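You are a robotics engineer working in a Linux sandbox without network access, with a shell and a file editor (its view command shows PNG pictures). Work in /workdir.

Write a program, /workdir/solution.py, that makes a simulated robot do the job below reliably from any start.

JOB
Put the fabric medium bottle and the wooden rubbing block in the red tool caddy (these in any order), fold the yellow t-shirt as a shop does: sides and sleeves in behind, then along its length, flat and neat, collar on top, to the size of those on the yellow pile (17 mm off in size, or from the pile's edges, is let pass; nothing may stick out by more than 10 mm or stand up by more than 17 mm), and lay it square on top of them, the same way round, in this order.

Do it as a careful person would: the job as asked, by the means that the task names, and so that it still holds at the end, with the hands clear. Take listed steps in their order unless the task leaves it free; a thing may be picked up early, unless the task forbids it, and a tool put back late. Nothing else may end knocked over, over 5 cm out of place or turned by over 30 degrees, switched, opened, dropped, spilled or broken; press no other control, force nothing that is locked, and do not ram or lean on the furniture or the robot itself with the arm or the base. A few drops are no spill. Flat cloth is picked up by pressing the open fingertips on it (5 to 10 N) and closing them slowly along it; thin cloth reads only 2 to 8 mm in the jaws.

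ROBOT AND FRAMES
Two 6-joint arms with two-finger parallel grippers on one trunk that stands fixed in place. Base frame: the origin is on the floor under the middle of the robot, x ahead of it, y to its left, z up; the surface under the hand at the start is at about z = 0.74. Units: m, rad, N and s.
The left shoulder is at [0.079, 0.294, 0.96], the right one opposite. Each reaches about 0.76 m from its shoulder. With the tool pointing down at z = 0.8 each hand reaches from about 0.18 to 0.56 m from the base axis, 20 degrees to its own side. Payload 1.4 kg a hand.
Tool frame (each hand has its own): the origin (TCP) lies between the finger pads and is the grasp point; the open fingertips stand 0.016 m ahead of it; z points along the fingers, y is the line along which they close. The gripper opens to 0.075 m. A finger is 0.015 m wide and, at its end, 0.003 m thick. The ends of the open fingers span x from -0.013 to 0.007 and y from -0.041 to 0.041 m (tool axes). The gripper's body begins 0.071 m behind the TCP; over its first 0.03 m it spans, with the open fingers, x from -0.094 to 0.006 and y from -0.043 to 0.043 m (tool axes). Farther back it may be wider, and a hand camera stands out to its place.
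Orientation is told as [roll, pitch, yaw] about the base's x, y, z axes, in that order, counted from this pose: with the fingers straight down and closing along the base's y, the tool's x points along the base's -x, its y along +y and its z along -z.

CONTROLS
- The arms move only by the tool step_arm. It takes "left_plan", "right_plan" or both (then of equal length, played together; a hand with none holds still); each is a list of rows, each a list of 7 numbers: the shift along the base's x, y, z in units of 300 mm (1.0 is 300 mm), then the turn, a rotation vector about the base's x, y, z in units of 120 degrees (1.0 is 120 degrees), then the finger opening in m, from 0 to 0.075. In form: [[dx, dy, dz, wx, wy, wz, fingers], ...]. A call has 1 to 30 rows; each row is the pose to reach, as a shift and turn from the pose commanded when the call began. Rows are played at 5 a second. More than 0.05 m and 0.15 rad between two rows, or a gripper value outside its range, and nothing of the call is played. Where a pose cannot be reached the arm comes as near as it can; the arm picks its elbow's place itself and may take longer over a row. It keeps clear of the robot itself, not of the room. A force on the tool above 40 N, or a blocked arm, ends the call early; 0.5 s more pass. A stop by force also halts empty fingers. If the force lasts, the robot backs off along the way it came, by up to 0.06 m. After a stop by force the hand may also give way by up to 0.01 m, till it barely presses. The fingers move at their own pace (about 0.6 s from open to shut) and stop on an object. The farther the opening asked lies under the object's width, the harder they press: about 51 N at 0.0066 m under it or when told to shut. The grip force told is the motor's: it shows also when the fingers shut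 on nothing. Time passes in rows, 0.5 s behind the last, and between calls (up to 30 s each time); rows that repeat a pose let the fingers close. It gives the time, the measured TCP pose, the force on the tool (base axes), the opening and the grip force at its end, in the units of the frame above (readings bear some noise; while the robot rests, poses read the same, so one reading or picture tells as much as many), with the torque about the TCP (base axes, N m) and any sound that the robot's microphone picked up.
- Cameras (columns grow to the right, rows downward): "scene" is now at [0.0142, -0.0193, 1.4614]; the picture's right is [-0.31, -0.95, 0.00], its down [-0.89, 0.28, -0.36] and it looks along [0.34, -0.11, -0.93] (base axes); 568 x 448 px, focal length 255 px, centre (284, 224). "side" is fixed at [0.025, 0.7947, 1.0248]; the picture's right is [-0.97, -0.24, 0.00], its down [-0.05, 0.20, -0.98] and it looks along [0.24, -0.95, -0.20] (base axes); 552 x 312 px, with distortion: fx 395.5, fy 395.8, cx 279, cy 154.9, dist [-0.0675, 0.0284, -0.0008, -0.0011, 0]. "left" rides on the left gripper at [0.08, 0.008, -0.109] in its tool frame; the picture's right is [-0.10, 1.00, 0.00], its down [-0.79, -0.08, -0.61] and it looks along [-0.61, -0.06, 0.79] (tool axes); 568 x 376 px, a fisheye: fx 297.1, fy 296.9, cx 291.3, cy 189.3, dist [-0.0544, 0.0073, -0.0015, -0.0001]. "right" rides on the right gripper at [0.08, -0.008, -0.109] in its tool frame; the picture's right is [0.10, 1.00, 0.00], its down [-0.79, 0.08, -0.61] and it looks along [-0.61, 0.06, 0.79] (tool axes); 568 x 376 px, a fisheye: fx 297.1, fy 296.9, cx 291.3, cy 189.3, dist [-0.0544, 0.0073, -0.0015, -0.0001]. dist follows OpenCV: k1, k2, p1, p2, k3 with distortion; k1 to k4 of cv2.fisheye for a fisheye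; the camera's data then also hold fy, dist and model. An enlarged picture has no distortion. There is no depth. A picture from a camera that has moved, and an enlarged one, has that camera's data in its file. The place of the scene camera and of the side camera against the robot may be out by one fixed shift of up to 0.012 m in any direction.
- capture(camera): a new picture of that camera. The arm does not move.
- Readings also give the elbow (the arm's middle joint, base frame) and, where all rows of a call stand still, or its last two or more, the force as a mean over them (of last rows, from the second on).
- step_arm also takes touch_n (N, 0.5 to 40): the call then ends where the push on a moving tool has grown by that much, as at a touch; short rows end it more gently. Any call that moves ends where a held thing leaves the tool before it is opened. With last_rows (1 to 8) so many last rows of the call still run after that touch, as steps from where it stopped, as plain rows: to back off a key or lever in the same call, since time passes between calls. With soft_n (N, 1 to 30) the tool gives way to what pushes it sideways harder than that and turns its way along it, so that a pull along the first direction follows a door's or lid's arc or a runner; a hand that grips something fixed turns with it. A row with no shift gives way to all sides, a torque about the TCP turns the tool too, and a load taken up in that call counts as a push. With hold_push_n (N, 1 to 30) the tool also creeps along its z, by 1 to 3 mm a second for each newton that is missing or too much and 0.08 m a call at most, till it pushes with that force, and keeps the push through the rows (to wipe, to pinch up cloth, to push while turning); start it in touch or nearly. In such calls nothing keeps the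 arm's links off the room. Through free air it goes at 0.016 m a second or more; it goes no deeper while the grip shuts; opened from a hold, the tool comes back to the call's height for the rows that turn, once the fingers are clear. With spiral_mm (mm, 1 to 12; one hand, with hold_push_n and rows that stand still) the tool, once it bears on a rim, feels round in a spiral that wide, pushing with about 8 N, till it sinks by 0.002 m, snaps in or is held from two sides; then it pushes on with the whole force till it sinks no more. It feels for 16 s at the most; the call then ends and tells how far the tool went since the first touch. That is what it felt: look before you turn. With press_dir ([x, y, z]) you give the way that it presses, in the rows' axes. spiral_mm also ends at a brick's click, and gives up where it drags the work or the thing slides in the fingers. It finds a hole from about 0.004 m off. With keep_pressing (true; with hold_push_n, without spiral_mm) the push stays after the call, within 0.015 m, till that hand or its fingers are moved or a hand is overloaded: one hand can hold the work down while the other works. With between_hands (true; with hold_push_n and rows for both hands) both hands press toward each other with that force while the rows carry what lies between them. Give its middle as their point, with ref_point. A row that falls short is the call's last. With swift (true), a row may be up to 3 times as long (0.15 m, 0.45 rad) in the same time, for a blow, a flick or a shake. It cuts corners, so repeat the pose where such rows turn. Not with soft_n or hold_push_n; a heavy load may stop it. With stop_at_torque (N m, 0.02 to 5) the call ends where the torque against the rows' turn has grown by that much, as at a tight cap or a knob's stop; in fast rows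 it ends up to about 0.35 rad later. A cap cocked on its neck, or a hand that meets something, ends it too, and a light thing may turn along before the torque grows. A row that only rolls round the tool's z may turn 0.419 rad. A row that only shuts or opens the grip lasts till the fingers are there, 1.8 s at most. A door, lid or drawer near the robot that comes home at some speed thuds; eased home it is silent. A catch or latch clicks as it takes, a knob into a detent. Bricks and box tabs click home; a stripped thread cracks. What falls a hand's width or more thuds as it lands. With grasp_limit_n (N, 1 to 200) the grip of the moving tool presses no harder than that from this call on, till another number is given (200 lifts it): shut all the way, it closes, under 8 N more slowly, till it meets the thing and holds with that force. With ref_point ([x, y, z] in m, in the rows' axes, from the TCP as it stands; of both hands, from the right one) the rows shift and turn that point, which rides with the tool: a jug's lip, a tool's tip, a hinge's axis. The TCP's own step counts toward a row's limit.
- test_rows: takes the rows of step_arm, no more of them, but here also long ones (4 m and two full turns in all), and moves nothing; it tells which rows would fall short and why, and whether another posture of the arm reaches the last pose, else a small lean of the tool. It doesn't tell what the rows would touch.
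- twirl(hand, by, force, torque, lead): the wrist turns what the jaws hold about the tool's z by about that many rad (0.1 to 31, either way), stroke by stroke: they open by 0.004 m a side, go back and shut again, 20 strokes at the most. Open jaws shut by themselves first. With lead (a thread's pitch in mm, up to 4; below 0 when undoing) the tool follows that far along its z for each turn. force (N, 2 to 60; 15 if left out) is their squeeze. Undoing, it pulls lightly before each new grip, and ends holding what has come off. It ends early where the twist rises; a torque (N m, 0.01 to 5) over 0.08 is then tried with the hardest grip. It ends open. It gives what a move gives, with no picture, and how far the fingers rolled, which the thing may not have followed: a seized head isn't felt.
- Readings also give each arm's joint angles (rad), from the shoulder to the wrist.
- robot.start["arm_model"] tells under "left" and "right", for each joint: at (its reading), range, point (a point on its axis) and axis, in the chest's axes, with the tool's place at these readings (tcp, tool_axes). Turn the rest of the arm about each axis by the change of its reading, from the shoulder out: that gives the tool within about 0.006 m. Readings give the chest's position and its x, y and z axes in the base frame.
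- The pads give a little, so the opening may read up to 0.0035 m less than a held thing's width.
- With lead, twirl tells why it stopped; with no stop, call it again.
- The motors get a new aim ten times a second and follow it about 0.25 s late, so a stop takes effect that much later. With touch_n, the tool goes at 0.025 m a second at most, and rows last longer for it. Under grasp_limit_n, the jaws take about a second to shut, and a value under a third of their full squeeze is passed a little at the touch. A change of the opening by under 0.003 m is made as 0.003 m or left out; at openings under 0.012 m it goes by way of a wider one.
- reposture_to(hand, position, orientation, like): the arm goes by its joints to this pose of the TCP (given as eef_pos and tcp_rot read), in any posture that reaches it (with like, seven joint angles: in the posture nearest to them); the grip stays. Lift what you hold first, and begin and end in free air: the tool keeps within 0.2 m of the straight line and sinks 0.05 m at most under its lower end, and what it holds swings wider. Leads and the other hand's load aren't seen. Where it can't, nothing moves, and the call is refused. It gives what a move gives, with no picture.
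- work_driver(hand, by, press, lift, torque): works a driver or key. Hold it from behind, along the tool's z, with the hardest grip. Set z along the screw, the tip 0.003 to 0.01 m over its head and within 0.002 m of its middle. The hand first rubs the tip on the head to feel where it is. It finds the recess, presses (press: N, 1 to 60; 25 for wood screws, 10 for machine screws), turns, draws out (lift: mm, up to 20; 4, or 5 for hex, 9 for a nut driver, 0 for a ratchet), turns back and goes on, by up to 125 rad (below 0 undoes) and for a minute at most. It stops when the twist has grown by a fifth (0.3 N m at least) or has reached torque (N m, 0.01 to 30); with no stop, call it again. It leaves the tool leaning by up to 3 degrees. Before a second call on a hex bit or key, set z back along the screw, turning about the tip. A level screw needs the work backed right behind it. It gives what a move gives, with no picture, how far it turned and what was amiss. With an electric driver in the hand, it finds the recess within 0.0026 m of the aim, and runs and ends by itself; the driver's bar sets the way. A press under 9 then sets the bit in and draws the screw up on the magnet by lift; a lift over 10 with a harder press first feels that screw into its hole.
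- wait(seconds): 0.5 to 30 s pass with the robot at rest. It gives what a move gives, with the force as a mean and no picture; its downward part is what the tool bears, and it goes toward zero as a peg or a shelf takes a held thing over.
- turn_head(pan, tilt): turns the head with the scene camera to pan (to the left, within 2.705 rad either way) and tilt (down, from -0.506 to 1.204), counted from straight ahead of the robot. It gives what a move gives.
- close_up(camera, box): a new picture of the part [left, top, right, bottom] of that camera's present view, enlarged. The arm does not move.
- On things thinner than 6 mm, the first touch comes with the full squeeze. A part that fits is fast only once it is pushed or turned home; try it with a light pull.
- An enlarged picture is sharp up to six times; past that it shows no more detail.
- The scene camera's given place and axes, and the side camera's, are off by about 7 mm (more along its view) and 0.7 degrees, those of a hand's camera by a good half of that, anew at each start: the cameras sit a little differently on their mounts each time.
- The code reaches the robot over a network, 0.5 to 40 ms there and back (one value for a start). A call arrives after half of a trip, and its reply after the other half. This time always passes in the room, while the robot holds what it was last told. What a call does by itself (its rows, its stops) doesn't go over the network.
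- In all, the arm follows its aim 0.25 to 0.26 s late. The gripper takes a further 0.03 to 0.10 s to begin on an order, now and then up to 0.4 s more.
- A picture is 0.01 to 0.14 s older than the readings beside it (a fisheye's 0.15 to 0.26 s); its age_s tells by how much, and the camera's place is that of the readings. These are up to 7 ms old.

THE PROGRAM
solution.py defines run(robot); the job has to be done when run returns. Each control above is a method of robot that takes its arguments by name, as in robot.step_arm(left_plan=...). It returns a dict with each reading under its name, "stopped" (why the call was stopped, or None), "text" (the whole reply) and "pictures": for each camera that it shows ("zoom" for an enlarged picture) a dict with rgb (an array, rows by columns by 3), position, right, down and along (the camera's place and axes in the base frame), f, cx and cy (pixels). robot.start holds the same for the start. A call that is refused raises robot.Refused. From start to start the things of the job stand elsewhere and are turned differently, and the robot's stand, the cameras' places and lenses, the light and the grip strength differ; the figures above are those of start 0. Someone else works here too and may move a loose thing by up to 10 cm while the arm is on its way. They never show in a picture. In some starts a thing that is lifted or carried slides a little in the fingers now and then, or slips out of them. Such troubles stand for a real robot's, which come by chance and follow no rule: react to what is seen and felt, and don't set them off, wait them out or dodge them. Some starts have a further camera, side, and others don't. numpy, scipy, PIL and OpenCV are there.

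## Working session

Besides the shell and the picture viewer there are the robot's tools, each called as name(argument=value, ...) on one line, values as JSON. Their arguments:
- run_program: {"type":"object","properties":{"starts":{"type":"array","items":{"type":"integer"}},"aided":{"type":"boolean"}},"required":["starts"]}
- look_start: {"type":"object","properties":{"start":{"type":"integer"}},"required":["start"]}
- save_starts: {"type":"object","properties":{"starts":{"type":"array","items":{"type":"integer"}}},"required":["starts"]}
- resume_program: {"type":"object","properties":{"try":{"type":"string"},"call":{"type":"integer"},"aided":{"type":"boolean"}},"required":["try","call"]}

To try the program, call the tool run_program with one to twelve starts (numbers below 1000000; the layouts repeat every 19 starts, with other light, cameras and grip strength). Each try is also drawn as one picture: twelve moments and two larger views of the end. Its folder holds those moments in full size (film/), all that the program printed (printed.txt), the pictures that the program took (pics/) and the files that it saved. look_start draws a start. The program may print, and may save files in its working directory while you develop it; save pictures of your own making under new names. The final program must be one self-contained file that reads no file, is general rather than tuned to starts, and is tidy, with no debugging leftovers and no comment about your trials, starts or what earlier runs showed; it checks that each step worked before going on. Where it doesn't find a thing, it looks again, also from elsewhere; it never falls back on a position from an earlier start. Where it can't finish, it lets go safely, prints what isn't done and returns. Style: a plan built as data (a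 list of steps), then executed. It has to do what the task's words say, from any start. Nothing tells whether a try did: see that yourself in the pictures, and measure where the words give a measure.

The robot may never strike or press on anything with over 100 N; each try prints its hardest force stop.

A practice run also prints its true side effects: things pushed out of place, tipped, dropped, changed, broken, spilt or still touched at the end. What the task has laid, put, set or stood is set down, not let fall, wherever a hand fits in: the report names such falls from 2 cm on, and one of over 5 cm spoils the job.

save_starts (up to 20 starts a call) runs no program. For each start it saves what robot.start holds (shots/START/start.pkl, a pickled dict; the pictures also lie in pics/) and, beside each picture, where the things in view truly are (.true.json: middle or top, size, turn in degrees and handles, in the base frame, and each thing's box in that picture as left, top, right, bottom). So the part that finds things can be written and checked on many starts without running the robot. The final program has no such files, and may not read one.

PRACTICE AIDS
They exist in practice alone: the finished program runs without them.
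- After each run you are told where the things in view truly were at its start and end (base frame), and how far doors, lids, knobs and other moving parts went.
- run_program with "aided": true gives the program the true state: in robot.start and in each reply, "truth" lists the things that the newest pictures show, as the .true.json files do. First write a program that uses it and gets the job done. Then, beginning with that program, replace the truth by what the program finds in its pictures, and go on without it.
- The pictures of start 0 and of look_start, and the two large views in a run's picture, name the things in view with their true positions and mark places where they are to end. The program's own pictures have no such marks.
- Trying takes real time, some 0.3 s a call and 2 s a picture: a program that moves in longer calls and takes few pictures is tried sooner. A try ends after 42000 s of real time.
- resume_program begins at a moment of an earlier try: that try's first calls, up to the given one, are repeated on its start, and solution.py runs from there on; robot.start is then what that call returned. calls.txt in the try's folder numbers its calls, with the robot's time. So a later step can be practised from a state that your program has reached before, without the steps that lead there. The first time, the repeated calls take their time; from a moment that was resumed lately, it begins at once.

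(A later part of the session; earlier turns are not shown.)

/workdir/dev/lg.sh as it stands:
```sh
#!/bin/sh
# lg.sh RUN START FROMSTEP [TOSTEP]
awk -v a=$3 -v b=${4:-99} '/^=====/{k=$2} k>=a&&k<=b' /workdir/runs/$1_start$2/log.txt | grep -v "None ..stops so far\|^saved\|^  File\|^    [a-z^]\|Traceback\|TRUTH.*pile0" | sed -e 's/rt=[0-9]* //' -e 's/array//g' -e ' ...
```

View /workdir/runs/042_start78/film.png

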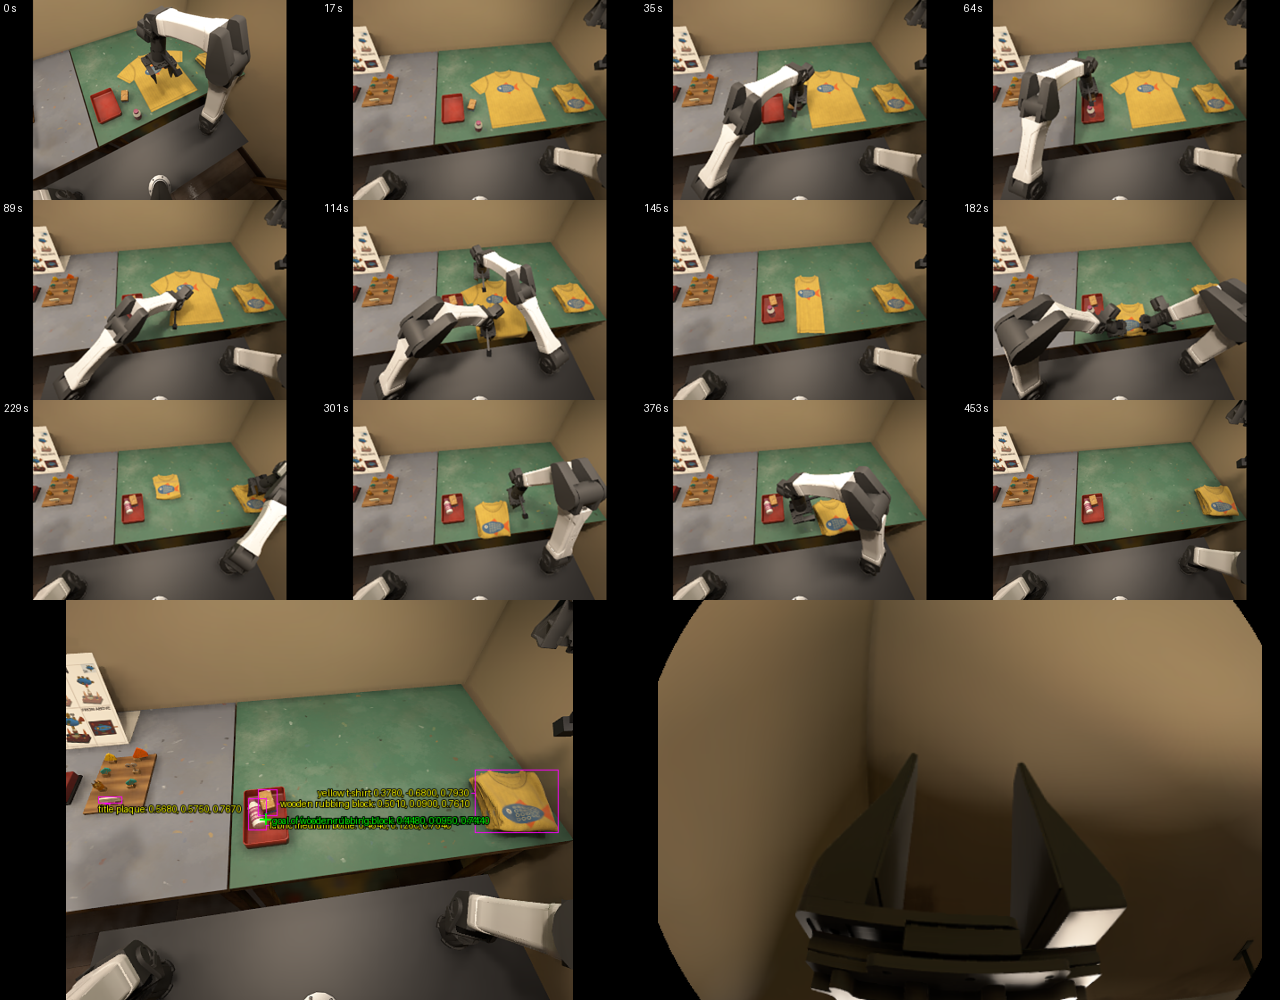

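```bash
cd /workdir; W=150 dev/lg.sh 042 60 11 12 | grep -v "reposture\|park" | head -70; grep -c . runs/042_start78/log.txt; grep -n -i "sound\|thud\|heard" runs/042_start78/log.txt | cut -c1-250 | head
```

```text
===== 11 slide the pile back to its place
#283 look<see_print close_up
PILE stroke 0.1557360811906824 -50.716114441814625
#285 t=307.7 move<feel_for_table n=24 R p=[0.3722 0.0321 0.8607] e=[-3 0 1] lean=[89 0 -2] F=[-7.5, -7.9, -1.7] w=0.075 g=0.1
#286 t=309.6 feel_for_table<push_pile n=7 R p=[0.3743 0.0304 0.7611] e=[-1 -2 1] lean=[89 -4 1] F=[-7.5, -6.6, 1.1] w=0.075 g=0.1
#287 t=310.7 touch_down<feel_for_table n=3 R p=[0.3751 0.0319 0.7561] e=[ 0 -1 6] lean=[89 -4 1] F=[-1.7, -2.1, 2.4] w=0.075 g=0.1
#288 t=311.9 touch_down<feel_for_table n=3 R p=[0.3751 0.0322 0.7502] e=[0 0 6] lean=[89 -4 1] F=[-1.2, -0.8, 2.3] w=0.075 g=0.2
#289 t=313.0 touch_down<feel_for_table n=3 R p=[0.3749 0.0322 0.747 ] e=[0 0 6] lean=[89 -4 1] F=[-2.4, -1.6, 7.1] w=0.075 g=0.0
#290 t=314.1 touch_down<feel_for_table n=3 R p=[0.3753 0.032 0.7468] e=[0 0 6] lean=[89 -4 1] F=[-7.8, -7.5, 8.2] w=0.0747 g=0.1
#291 t=316.5 push_pile<return_pile n=9 R p=[ 0.3794 -0.1227 0.7472] e=[ 1 1 -2] lean=[82 -4 2] F=[4.6, 4.8, -2.0] w=0.075 g=0.1
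#292 t=317.2 push_pile<return_pile n=1 R p=[ 0.3918 -0.0961 0.7617] e=[10 3 1] lean=[84 -3 0] F=[-4.3, -3.0, 2.5] w=0.075 g=0.0
PILE pushed Frame(origin=([ 0.3665, -0.2299]), angle=np.float64(-6.857752956239693))
#296 look<see_print close_up
PILE Frame(origin=([ 0.3513, -0.2283]), angle=np.float64(-7.602713827404591)) Frame(origin=([ 0.3122, -0.576 ]), angle=np.float64(14.34378572797325))
HOOK home
#297 return_pile close_up
#298 t=324.9 return_pile wait {'seconds': 0.5}
TRUTH home yellow t-shirt {'centre': [0.348, -0.219, 0.793], 'corners': [[0.238, -0.28, 0.788], [0.425, -0.333, 0.795], [0.457, -0.14, 0.788], [0.26, 
TRUTH home pile {'centre': [0.358, -0.227, 0.771], 'yaw': -99.0, 'tilt': 0}
PILE stroke 0.17491291649710444 -8.4958201182422
#300 t=330.5 move<feel_for_table n=24 R p=[ 0.3761 -0.0838 0.8616] e=[0 5 2] lean=[82 -7 0] F=[-6.1, -5.5, -0.2] w=0.075 g=0.0
#301 t=331.2 settle<feel_for_table n=1 R p=[ 0.3765 -0.0887 0.8603] e=[0 3 0] lean=[82 -8 0] F=[4.3, 3.9, -0.7] w=0.075 g=0.0
#302 t=333.2 feel_for_table<push_pile n=7 R p=[ 0.3756 -0.0932 0.7628] e=[-1 -2 3] lean=[82 -9 2] F=[-6.1, -4.6, 1.8] w=0.075 g=0.2
#303 t=334.3 touch_down<feel_for_table n=3 R p=[ 0.3782 -0.0925 0.7582] e=[ 1 -1 6] lean=[82 -8 1] F=[-3.9, -3.8, 3.0] w=0.075 g=0.0
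#304 t=335.4 touch_down<feel_for_table n=3 R p=[ 0.3785 -0.0917 0.7526] e=[2 0 6] lean=[82 -8 1] F=[0.5, -0.6, 2.0] w=0.075 g=0.0
#305 t=336.5 touch_down<feel_for_table n=3 R p=[ 0.3787 -0.0916 0.7474] e=[2 0 6] lean=[82 -8 1] F=[-1.1, -0.3, 2.0] w=0.075 g=0.0
#306 t=337.7 touch_down<feel_for_table n=3 R p=[ 0.3784 -0.0919 0.7444] e=[2 0 6] lean=[82 -8 1] F=[-4.8, -3.0, 9.2] w=0.075 g=0.0
#307 t=338.8 touch_down<feel_for_table n=3 R p=[ 0.3785 -0.0918 0.7446] e=[2 0 6] lean=[82 -8 1] F=[-5.4, -2.5, 7.7] w=0.075 g=0.1
#308 t=341.7 push_pile<return_pile n=12 R p=[ 0.3464 -0.2895 0.7446] e=[-3 6 -2] lean=[80 -7 2] F=[2.2, 1.7, -2.2] w=0.075 g=0.1
#309 t=342.5 settle<push_pile n=1 R p=[ 0.349 -0.2943 0.7452] e=[-3 6 -1] lean=[80 -7 2] F=[-0.6, 1.3, -3.3] w=0.075 g=0.1
#310 t=343.2 push_pile<return_pile n=1 R p=[ 0.3598 -0.2731 0.7579] e=[ 4 2 -1] lean=[82 -7 1] F=[1.9, 0.1, -4.4] w=0.075 g=0.1
PILE pushed Frame(origin=([ 0.3319, -0.401 ]), angle=np.float64(-9.088742502321153))
#314 look<see_print close_up
PILE Frame(origin=([ 0.3259, -0.3969]), angle=np.float64(-9.780292901217683)) Frame(origin=([ 0.3122, -0.576 ]), angle=np.float64(14.34378572797325))
HOOK home
#315 return_pile close_up
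#316 t=350.9 return_pile wait {'seconds': 0.5}
TRUTH home yellow t-shirt {'centre': [0.324, -0.388, 0.793], 'corners': [[0.212, -0.444, 0.788], [0.396, -0.505, 0.794], [0.437, -0.313, 0.787], [0.24
TRUTH home pile {'centre': [0.334, -0.396, 0.771], 'yaw': -101.0, 'tilt': 0}
PILE stroke 0.17884986022086394 61.055509744085725
#318 t=356.2 move<feel_for_table n=23 R p=[ 0.3384 -0.2551 0.8624] e=[-6 1 2] lean=[79 -7 1] F=[0.3, -1.5, 1.9] w=0.075 g=0.1
#319 t=357.0 settle<feel_for_table n=1 R p=[ 0.3457 -0.2563 0.8612] e=[-3 0 1] lean=[80 -8 0] F=[-6.0, -0.1, -0.9] w=0.075 g=0.0
#320 t=358.9 feel_for_table<push_pile n=7 R p=[ 0.3465 -0.2573 0.7623] e=[-3 -1 2] lean=[80 -8 3] F=[-1.9, 0.9, 2.1] w=0.075 g=0.1
#321 t=360.0 touch_down<feel_for_table n=3 R p=[ 0.3482 -0.2564 0.7566] e=[-1 0 6] lean=[80 -8 2] F=[-2.3, -0.3, 2.6] w=0.075 g=0.1
#322 t=361.1 touch_down<feel_for_table n=3 R p=[ 0.348 -0.2563 0.7514] e=[-1 0 6] lean=[80 -8 2] F=[-2.5, -0.9, 2.1] w=0.075 g=0.1
#323 t=362.3 touch_down<feel_for_table n=3 R p=[ 0.3486 -0.256 0.747 ] e=[0 1 6] lean=[80 -8 2] F=[-0.4, 0.0, 3.0] w=0.075 g=0.1
#324 t=363.4 touch_down<feel_for_table n=3 R p=[ 0.3481 -0.2562 0.742 ] e=[-1 0 6] lean=[80 -8 2] F=[-5.3, -1.3, 5.5] w=0.075 g=0.2
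#325 t=364.5 touch_down<feel_for_table n=3 R p=[ 0.348 -0.2564 0.7416] e=[-1 0 6] lean=[80 -8 2] F=[-3.9, -0.4, 10.4] w=0.075 g=0.0
#326 t=367.6 push_pile<return_pile n=12 R p=[ 0.3024 -0.4018 0.7419] e=[0 0 0] lean=[85 3 2] F=[-2.4, 1.8, 7.2] w=0.075 g=0.1
 ! stopped in row 12 (right hand): the force on the tool passed its limit at 49 N (the readings are from after the stop); the commanded pose is now th
#327 t=368.3 push_pile<return_pile n=1 R p=[ 0.3067 -0.3795 0.7512] e=[ 2 -3 -3] lean=[86 2 2] F=[0.6, 0.2, -3.6] w=0.075 g=0.0
PILE pushed Frame(origin=([ 0.2933, -0.5094]), angle=np.float64(-4.814905691340385))
#331 look<see_print close_up
PILE Frame(origin=([ 0.3082, -0.5055]), angle=np.float64(-3.0583565681124347)) Frame(origin=([ 0.3122, -0.576 ]), angle=np.float64(14.34378572797325))
HOOK home
#332 return_pile close_up
#333 t=376.0 return_pile wait {'seconds': 0.5}
TRUTH home yellow t-shirt {'centre': [0.307, -0.497, 0.793], 'corners': [[0.201, -0.566, 0.789], [0.391, -0.606, 0.794], [0.411, -0.41, 0.787], [0.211
TRUTH home pile {'centre': [0.317, -0.504, 0.771], 'yaw': -95.0, 'tilt': 0}
PILE stroke 0.07017365906134454 58.47875530400601
#335 t=381.5 move<feel_for_table n=24 R p=[ 0.3078 -0.36 0.8616] e=[-3 3 2] lean=[86 -7 1] F=[-0.3, 0.4, 1.9] w=0.075 g=0.0
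#336 t=382.2 settle<feel_for_table n=1 R p=[ 0.3122 -0.3635 0.8606] e=[-1 2 1] lean=[86 -8 0] F=[-5.0, 1.7, 0.3] w=0.075 g=0.1
#337 t=384.1 feel_for_table<push_pile n=7 R p=[ 0.3087 -0.3651 0.7607] e=[-4 1 1] lean=[87 -8 4] F=[-0.4, -0.2, 2.1] w=0.075 g=0.0
#338 t=385.3 touch_down<feel_for_table n=3 R p=[ 0.3115 -0.3655 0.7555] e=[-1 0 6] lean=[87 -8 3] F=[-0.3, 1.1, 3.2] w=0.075 g=0.1
#339 t=386.4 touch_down<feel_for_table n=3 R p=[ 0.3114 -0.3652 0.7502] e=[-2 1 6] lean=[87 -8 3] F=[-0.7, 0.4, 2.5] w=0.075 g=0.0
#340 t=387.5 touch_down<feel_for_table n=3 R p=[ 0.3114 -0.3655 0.7455] e=[-1 0 6] lean=[87 -8 3] F=[0.1, 1.0, 3.7] w=0.075 g=0.0
#341 t=388.6 touch_down<feel_for_table n=3 R p=[ 0.3108 -0.3652 0.741 ] e=[-2 1 6] lean=[87 -8 4] F=[-1.6, 1.3, 8.6] w=0.075 g=0.0
#342 t=389.8 touch_down<feel_for_table n=3 R p=[ 0.311 -0.3651 0.7412] e=[-2 1 6] lean=[87 -8 4] F=[-1.3, 0.0, 2.0] w=0.075 g=0.0
#343 t=390.9 touch_down<feel_for_table n=3 R p=[ 0.3108 -0.3654 0.7406] e=[-2 0 6] lean=[87 -8 4] F=[-1.2, 2.0, 9.8] w=0.075 g=0.1
#344 t=392.9 push_pile<return_pile n=7 R p=[ 0.2941 -0.4655 0.7449] e=[-5 2 2] lean=[90 -7 4] F=[-3.4, 1.6, 2.2] w=0.075 g=0.1
594
```

```bash
cd /workdir; wc -l src/*.py dev/final.py; W=170 dev/lg.sh 042 78 6 8 | cut -c1-190 | head -90
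```

```text
   112 src/a_head.py
   201 src/b_view.py
   112 src/c_find.py
   298 src/d_arms.py
   296 src/e_job.py
   659 src/f_fold.py
    47 src/g_run.py
  1703 dev/final.py
  3428 total
===== 6 fold the shirt along its length
#129 look<see_folded close_up
votes 0.01822295
width 0.16809307798929943 Frame(origin=([ 0.7061, -0.1633]), angle=np.float64(-6.548538273856472)) [[ 0.0005 -0.0106]
 [-0.1681 0.0118]]
#131 t=152.5 move<approach n=19 L p=[ 0.4948 -0.0779 0.8129] e=[-3 1 3] lean=[-89 32 0] F=[-0.9, 0.7, 2.1] w=0.0447 g=0.1
#131 t=152.5 move<approach n=19 R p=[ 0.473 -0.1958 0.8111] e=[-1 1 1] lean=[77 36 0] F=[-7.2, 0.0, 0.0] w=0.0454 g=0.1
#132 sight<home_in capture
 > register (([ 0.6, -3.2, 3.3, -0.6, 0.4, 0.3]), 606)
#133 sight<home_in capture
 > register (([-4.3, 1.4, -0.2, -0.3, 0.7, -0.1]), 688)
#135 t=153.8 move<approach n=2 L p=[ 0.4982 -0.0789 0.7865] e=[-2 1 1] lean=[-89 32 0] F=[-1.1, 1.7, 2.6] w=0.0447 g=0.0
#135 t=153.8 move<approach n=2 R p=[ 0.4701 -0.1981 0.7866] e=[-4 0 0] lean=[77 36 1] F=[-6.5, 0.1, 2.2] w=0.0454 g=0.0
#136 t=154.8 press_on<pinch n=2 L p=[ 0.5 -0.077 0.7559] e=[0 3 1] lean=[-88 31 -2] F=[-9.5, 6.2, 1.6] w=0.0447 g=0.0
#136 t=154.8 press_on<pinch n=2 R p=[ 0.4689 -0.1971 0.7584] e=[-6 1 1] lean=[78 36 -2] F=[0.0, -0.6, 3.2] w=0.0451 g=0.0
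#137 t=155.9 touch_down<press_on n=3 L p=[ 0.5006 -0.0783 0.7501] e=[1 2 6] lean=[-88 31 -2] F=[-0.5, -0.4, 4.5] w=0.0447 g=0.1
#137 t=155.9 touch_down<press_on n=3 R p=[ 0.473 -0.1968 0.7516] e=[-1 1 6] lean=[78 37 -3] F=[0.1, -0.9, 4.7] w=0.0451 g=0.1
#138 t=157.1 touch_down<press_on n=3 L p=[ 0.5006 -0.0803 0.7484] e=[1 0 6] lean=[-88 32 -2] F=[-6.4, 4.5, 7.1] w=0.0447 g=0.1
#138 t=157.1 touch_down<press_on n=3 R p=[ 0.4729 -0.1961 0.7495] e=[-2 2 6] lean=[78 37 -3] F=[-2.7, -1.4, 12.1] w=0.0454 g=0.0
#139 t=158.3 touch_down<press_on n=3 L p=[ 0.5006 -0.0804 0.7483] e=[1 0 6] lean=[-88 32 -2] F=[-6.8, 4.7, 8.2] w=0.0447 g=0.0
#139 t=158.3 touch_down<press_on n=3 R p=[ 0.4731 -0.1965 0.7489] e=[-1 2 6] lean=[78 37 -3] F=[0.0, -2.0, 7.3] w=0.0454 g=0.2
#140 sight<pinch capture
 > register (([-0.3, -1.1, 0.4, -0.1, -0.1, -0.1]), 296)
#141 sight<pinch capture
 > register (([ 0.4, -0.3, 0.2, 0. , -0.1, -0. ]), 176)
misses {'left': ([ 0.003 , -0.0025, 0. ]), 'right': ([-0.0002, 0.0002, 0. ])}
#142 t=159.3 pinch<pinch_across n=1 L p=[ 0.5033 -0.0831 0.7679] e=[ 4 -2 -5] lean=[-88 32 -2] F=[0.6, -0.1, -2.4] w=0.0447 g=0.0
#142 t=159.3 pinch<pinch_across n=1 R p=[ 0.4779 -0.1965 0.7751] e=[3 2 2] lean=[78 37 -4] F=[0.9, 0.9, -3.5] w=0.0454 g=0.1
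#144 t=160.7 move<approach n=3 L p=[ 0.4948 -0.0766 0.781 ] e=[-2 1 -4] lean=[-89 32 -1] F=[5.9, -4.8, -1.1] w=0.0447 g=0.1
#144 t=160.7 move<approach n=3 R p=[ 0.4762 -0.2003 0.7907] e=[ 2 -2 4] lean=[77 36 -1] F=[-6.4, 0.2, 2.0] w=0.0454 g=0.1
#145 t=161.7 press_on<pinch n=2 L p=[ 0.4967 -0.0744 0.7548] e=[0 3 0] lean=[-88 31 -2] F=[-9.4, 5.2, 1.2] w=0.0447 g=0.1
#145 t=161.7 press_on<pinch n=2 R p=[ 0.4702 -0.1985 0.7623] e=[-4 0 5] lean=[78 36 -1] F=[-1.0, -0.9, 2.2] w=0.0454 g=0.1
#146 t=162.8 touch_down<press_on n=3 L p=[ 0.4973 -0.0762 0.7492] e=[1 1 6] lean=[-88 32 -2] F=[-7.3, 5.3, 4.5] w=0.0447 g=0.1
#146 t=162.8 touch_down<press_on n=3 R p=[ 0.4735 -0.1985 0.7553] e=[-1 0 6] lean=[78 36 -2] F=[0.6, 0.1, 3.9] w=0.0454 g=0.1
#147 t=164.0 touch_down<press_on n=3 L p=[ 0.4972 -0.0772 0.7486] e=[0 0 6] lean=[-88 32 -2] F=[-7.4, 5.2, 8.7] w=0.0447 g=0.0
#147 t=164.0 touch_down<press_on n=3 R p=[ 0.4738 -0.1983 0.7489] e=[-1 0 6] lean=[78 36 -2] F=[-2.7, -0.8, 6.3] w=0.0454 g=0.8
#148 t=165.2 touch_down<press_on n=3 R p=[ 0.4737 -0.1979 0.7489] e=[-1 1 6] lean=[78 36 -2] F=[0.5, -2.2, 8.7] w=0.0454 g=0.0
#149 sight<pinch capture
 > register (([-1.7, -1.6, -0.4, -0.1, 0.2, -0.3]), 280)
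#150 sight<pinch capture
 > register (([ 0. , -0.6, 0. , -0. , 0. , -0.1]), 196)
misses {'left': ([-0.0017, 0. , 0. ]), 'right': ([ 0.0001, -0.0014, 0. ])}
#151 t=166.2 pinch<pinch_across n=1 L p=[ 0.499 -0.0814 0.7689] e=[ 4 -2 -3] lean=[-88 32 -2] F=[0.6, -1.0, -2.3] w=0.0447 g=0.0
#151 t=166.2 pinch<pinch_across n=1 R p=[ 0.4779 -0.1987 0.7732] e=[3 0 0] lean=[78 37 -3] F=[0.8, -0.3, -3.3] w=0.0454 g=0.1
#153 t=167.5 move<approach n=3 L p=[ 0.4968 -0.0774 0.7849] e=[-2 0 0] lean=[-89 32 -1] F=[5.1, -3.2, 1.9] w=0.0447 g=0.1
#153 t=167.5 move<approach n=3 R p=[ 0.4756 -0.1991 0.7897] e=[ 1 -2 3] lean=[77 36 0] F=[-6.2, 0.0, 2.0] w=0.0454 g=0.1
#154 t=168.5 press_on<pinch n=2 L p=[ 0.4988 -0.074 0.7568] e=[0 3 2] lean=[-88 31 -2] F=[-10.0, 7.0, 0.7] w=0.0447 g=0.1
#154 t=168.5 press_on<pinch n=2 R p=[ 0.4692 -0.1973 0.7602] e=[-5 0 3] lean=[78 36 -1] F=[-0.6, -0.9, 2.8] w=0.0454 g=0.1
#155 t=169.6 touch_down<press_on n=3 L p=[ 0.5003 -0.0763 0.7499] e=[2 1 6] lean=[-88 32 -2] F=[-1.7, 0.8, 4.4] w=0.0447 g=0.1
#155 t=169.6 touch_down<press_on n=3 R p=[ 0.4737 -0.1977 0.7537] e=[-1 -1 6] lean=[78 36 -2] F=[-0.2, 0.2, 2.9] w=0.0454 g=0.3
#156 t=170.8 touch_down<press_on n=3 L p=[ 0.4996 -0.0782 0.7473] e=[ 1 -1 6] lean=[-88 32 -2] F=[-6.5, 4.8, 9.0] w=0.0447 g=0.7
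#156 t=170.8 touch_down<press_on n=3 R p=[ 0.4737 -0.1968 0.7491] e=[-1 0 6] lean=[78 37 -2] F=[-5.2, -1.4, 10.3] w=0.0454 g=0.2
#157 t=171.9 touch_down<press_on n=3 L p=[ 0.4996 -0.0784 0.7483] e=[ 1 -1 6] lean=[-88 32 -2] F=[-4.9, 3.9, 10.4] w=0.0447 g=0.0
#157 t=171.9 touch_down<press_on n=3 R p=[ 0.4741 -0.1965 0.7489] e=[0 0 6] lean=[78 37 -2] F=[-2.4, -1.2, 7.4] w=0.0454 g=0.2
#158 sight<pinch capture
 > register (([-1.2, -0.3, -0.7, 0.1, 0.2, -0.1]), 316)
#159 sight<pinch capture
 > register (([ 0.1, -0.8, 0.3, -0. , -0. , -0.1]), 186)
misses {'left': ([0.001 , 0.0003, 0. ]), 'right': ([ 0.0005, -0.0003, 0. ])}
held {'left': ([-0.2128, 0.0564]), 'right': ([-0.2246, -0.0579])}
#160 t=177.7 grip<pinch n=1 L p=[ 0.5011 -0.083 0.7474] e=[ 4 -5 6] lean=[-88 33 -2] F=[-4.0, 2.3, 9.1] w=0.0073 g=10.3
#160 t=177.7 grip<pinch n=1 R p=[ 0.4763 -0.1952 0.7488] e=[2 3 6] lean=[78 37 -3] F=[-0.7, -0.7, 8.1] w=0.0073 g=7.4
#162 t=182.4 move<carry_cloth n=19 L p=[ 0.2798 -0.0549 0.7611] e=[0 1 0] lean=[-99 38 0] F=[0.4, 0.8, 3.1] w=0.0071 g=9.2
#162 t=182.4 move<carry_cloth n=19 R p=[ 0.2626 -0.1735 0.7642] e=[-4 0 3] lean=[79 36 1] F=[-0.5, -1.0, 3.5] w=0.0044 g=51.0
#164 t=184.1 move<let_go n=3 L p=[ 0.2662 -0.0556 0.7884] e=[ 2 -2 -3] lean=[-98 39 0] F=[2.3, -1.8, -3.1] w=0.0241 g=0.1
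#164 t=184.1 move<let_go n=3 R p=[ 0.2511 -0.171 0.7926] e=[0 0 2] lean=[78 37 -1] F=[1.9, -1.4, -2.9] w=0.0246 g=0.1
#166 t=189.0 move<park n=20 L p=[0.3809 0.4172 1.1145] e=[ 1 -3 -5] lean=[14 59 0] F=[-2.0, -0.5, -2.8] w=0.0451 g=0.1
#166 t=189.0 move<park n=20 R p=[ 0.4189 -0.4168 1.2781] e=[-1 3 -2] lean=[-14 79 0] F=[0.4, -1.9, 1.6] w=0.0445 g=0.1
#167 t=189.7 park<let_go reposture_to {'hand': 'left', 'position': [0.34882278016277596, 0.41741798208692743, 1.1246757953604622], 'orientation': [-2.7755575615628914e-17
#168 t=190.5 park<let_go reposture_to {'hand': 'right', 'position': [0.3969553936295921, -0.4165028961023851, 1.291391809930724], 'orientation': [1.942890293094024e-16, -
HOOK folded
#169 fold_length close_up
#170 t=191.5 fold_length wait {'seconds': 0.5}
TRUTH folded yellow t-shirt {'centre': [0.329, -0.12, 0.755], 'corners': [[0.239, -0.195, 0.752], [0.442, -0.219, 0.75], [0.449, -0.041, 0.747], [0.246, -0.033, 0.759]], 
TRUTH folded pile {'centre': [0.425, -0.682, 0.771], 'yaw': -87.0, 'tilt': 0}
errors {'left': ([16.4, -2.7, -6.8, -1.2, -0.5, -0.6, -0.2, -2.6, 0.4]), 'right': ([12. , 3.7, -0.1, -0.7, -0.1, 0.3, 2.3, 0.2, 1. ])}
TRUTH (last seen) yellow t-shirt {'centre': [0.329, -0.12, 0.755], 'corners': [[0.239, -0.195, 0.752], [0.442, -0.219, 0.75], [0.449, -0.041, 0.747], [0.246, -0.033, 0.75
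TRUTH (last seen) pile {'centre': [0.425, -0.682, 0.771], 'yaw': -87.0, 'tilt': 0}
===== 7 slide the shirt outward
#171 look<see_folded close_up
votes 0.02746489
 > measure_packet (Frame(origin=([ 0.4716, -0.1329]), angle=-5.203556943018461), np.float64(0.2271))
#173 t=196.9 move<slide n=20 L p=[ 0.3226 -0.0642 0.7846] e=[-1 5 -1] lean=[-87 43 -1] F=[-0.1, -0.5, 3.0] w=0.0202 g=0.0
#173 t=196.9 move<slide n=20 R p=[ 0.3078 -0.169 0.7861] e=[-7 0 0] lean=[78 36 2] F=[-0.7, 0.9, 2.8] w=0.0206 g=0.0
#174 t=197.6 slide<push_shirt_out n=1 L p=[ 0.3233 -0.0652 0.765 ] e=[ 0 4 -1] lean=[-88 43 -2] F=[-4.7, 3.2, 1.9] w=0.0202 g=0.2
#174 t=197.6 slide<push_shirt_out n=1 R p=[ 0.3053 -0.1687 0.7652] e=[-9 0 -1] lean=[78 36 -2] F=[-0.8, -1.0, 3.0] w=0.0206 g=0.1
#175 t=198.8 touch_down<press_along n=3 L p=[ 0.3248 -0.0686 0.7588] e=[1 1 6] lean=[-88 44 -2] F=[-0.9, 0.4, 4.6] w=0.0202 g=0.0
#175 t=198.8 touch_down<press_along n=3 R p=[ 0.3115 -0.1677 0.7596] e=[-3 1 6] lean=[78 36 -4] F=[-0.1, -2.7, 5.0] w=0.0206 g=0.1
#176 t=200.0 touch_down<press_along n=3 L p=[ 0.3266 -0.0724 0.7558] e=[ 3 -3 6] lean=[-88 45 -1] F=[-2.9, 2.8, 7.0] w=0.0202 g=0.0
#176 t=200.0 touch_down<press_along n=3 R p=[ 0.3125 -0.1679 0.7576] e=[-2 1 6] lean=[78 36 -4] F=[-1.4, -0.8, 8.9] w=0.0204 g=0.0
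```

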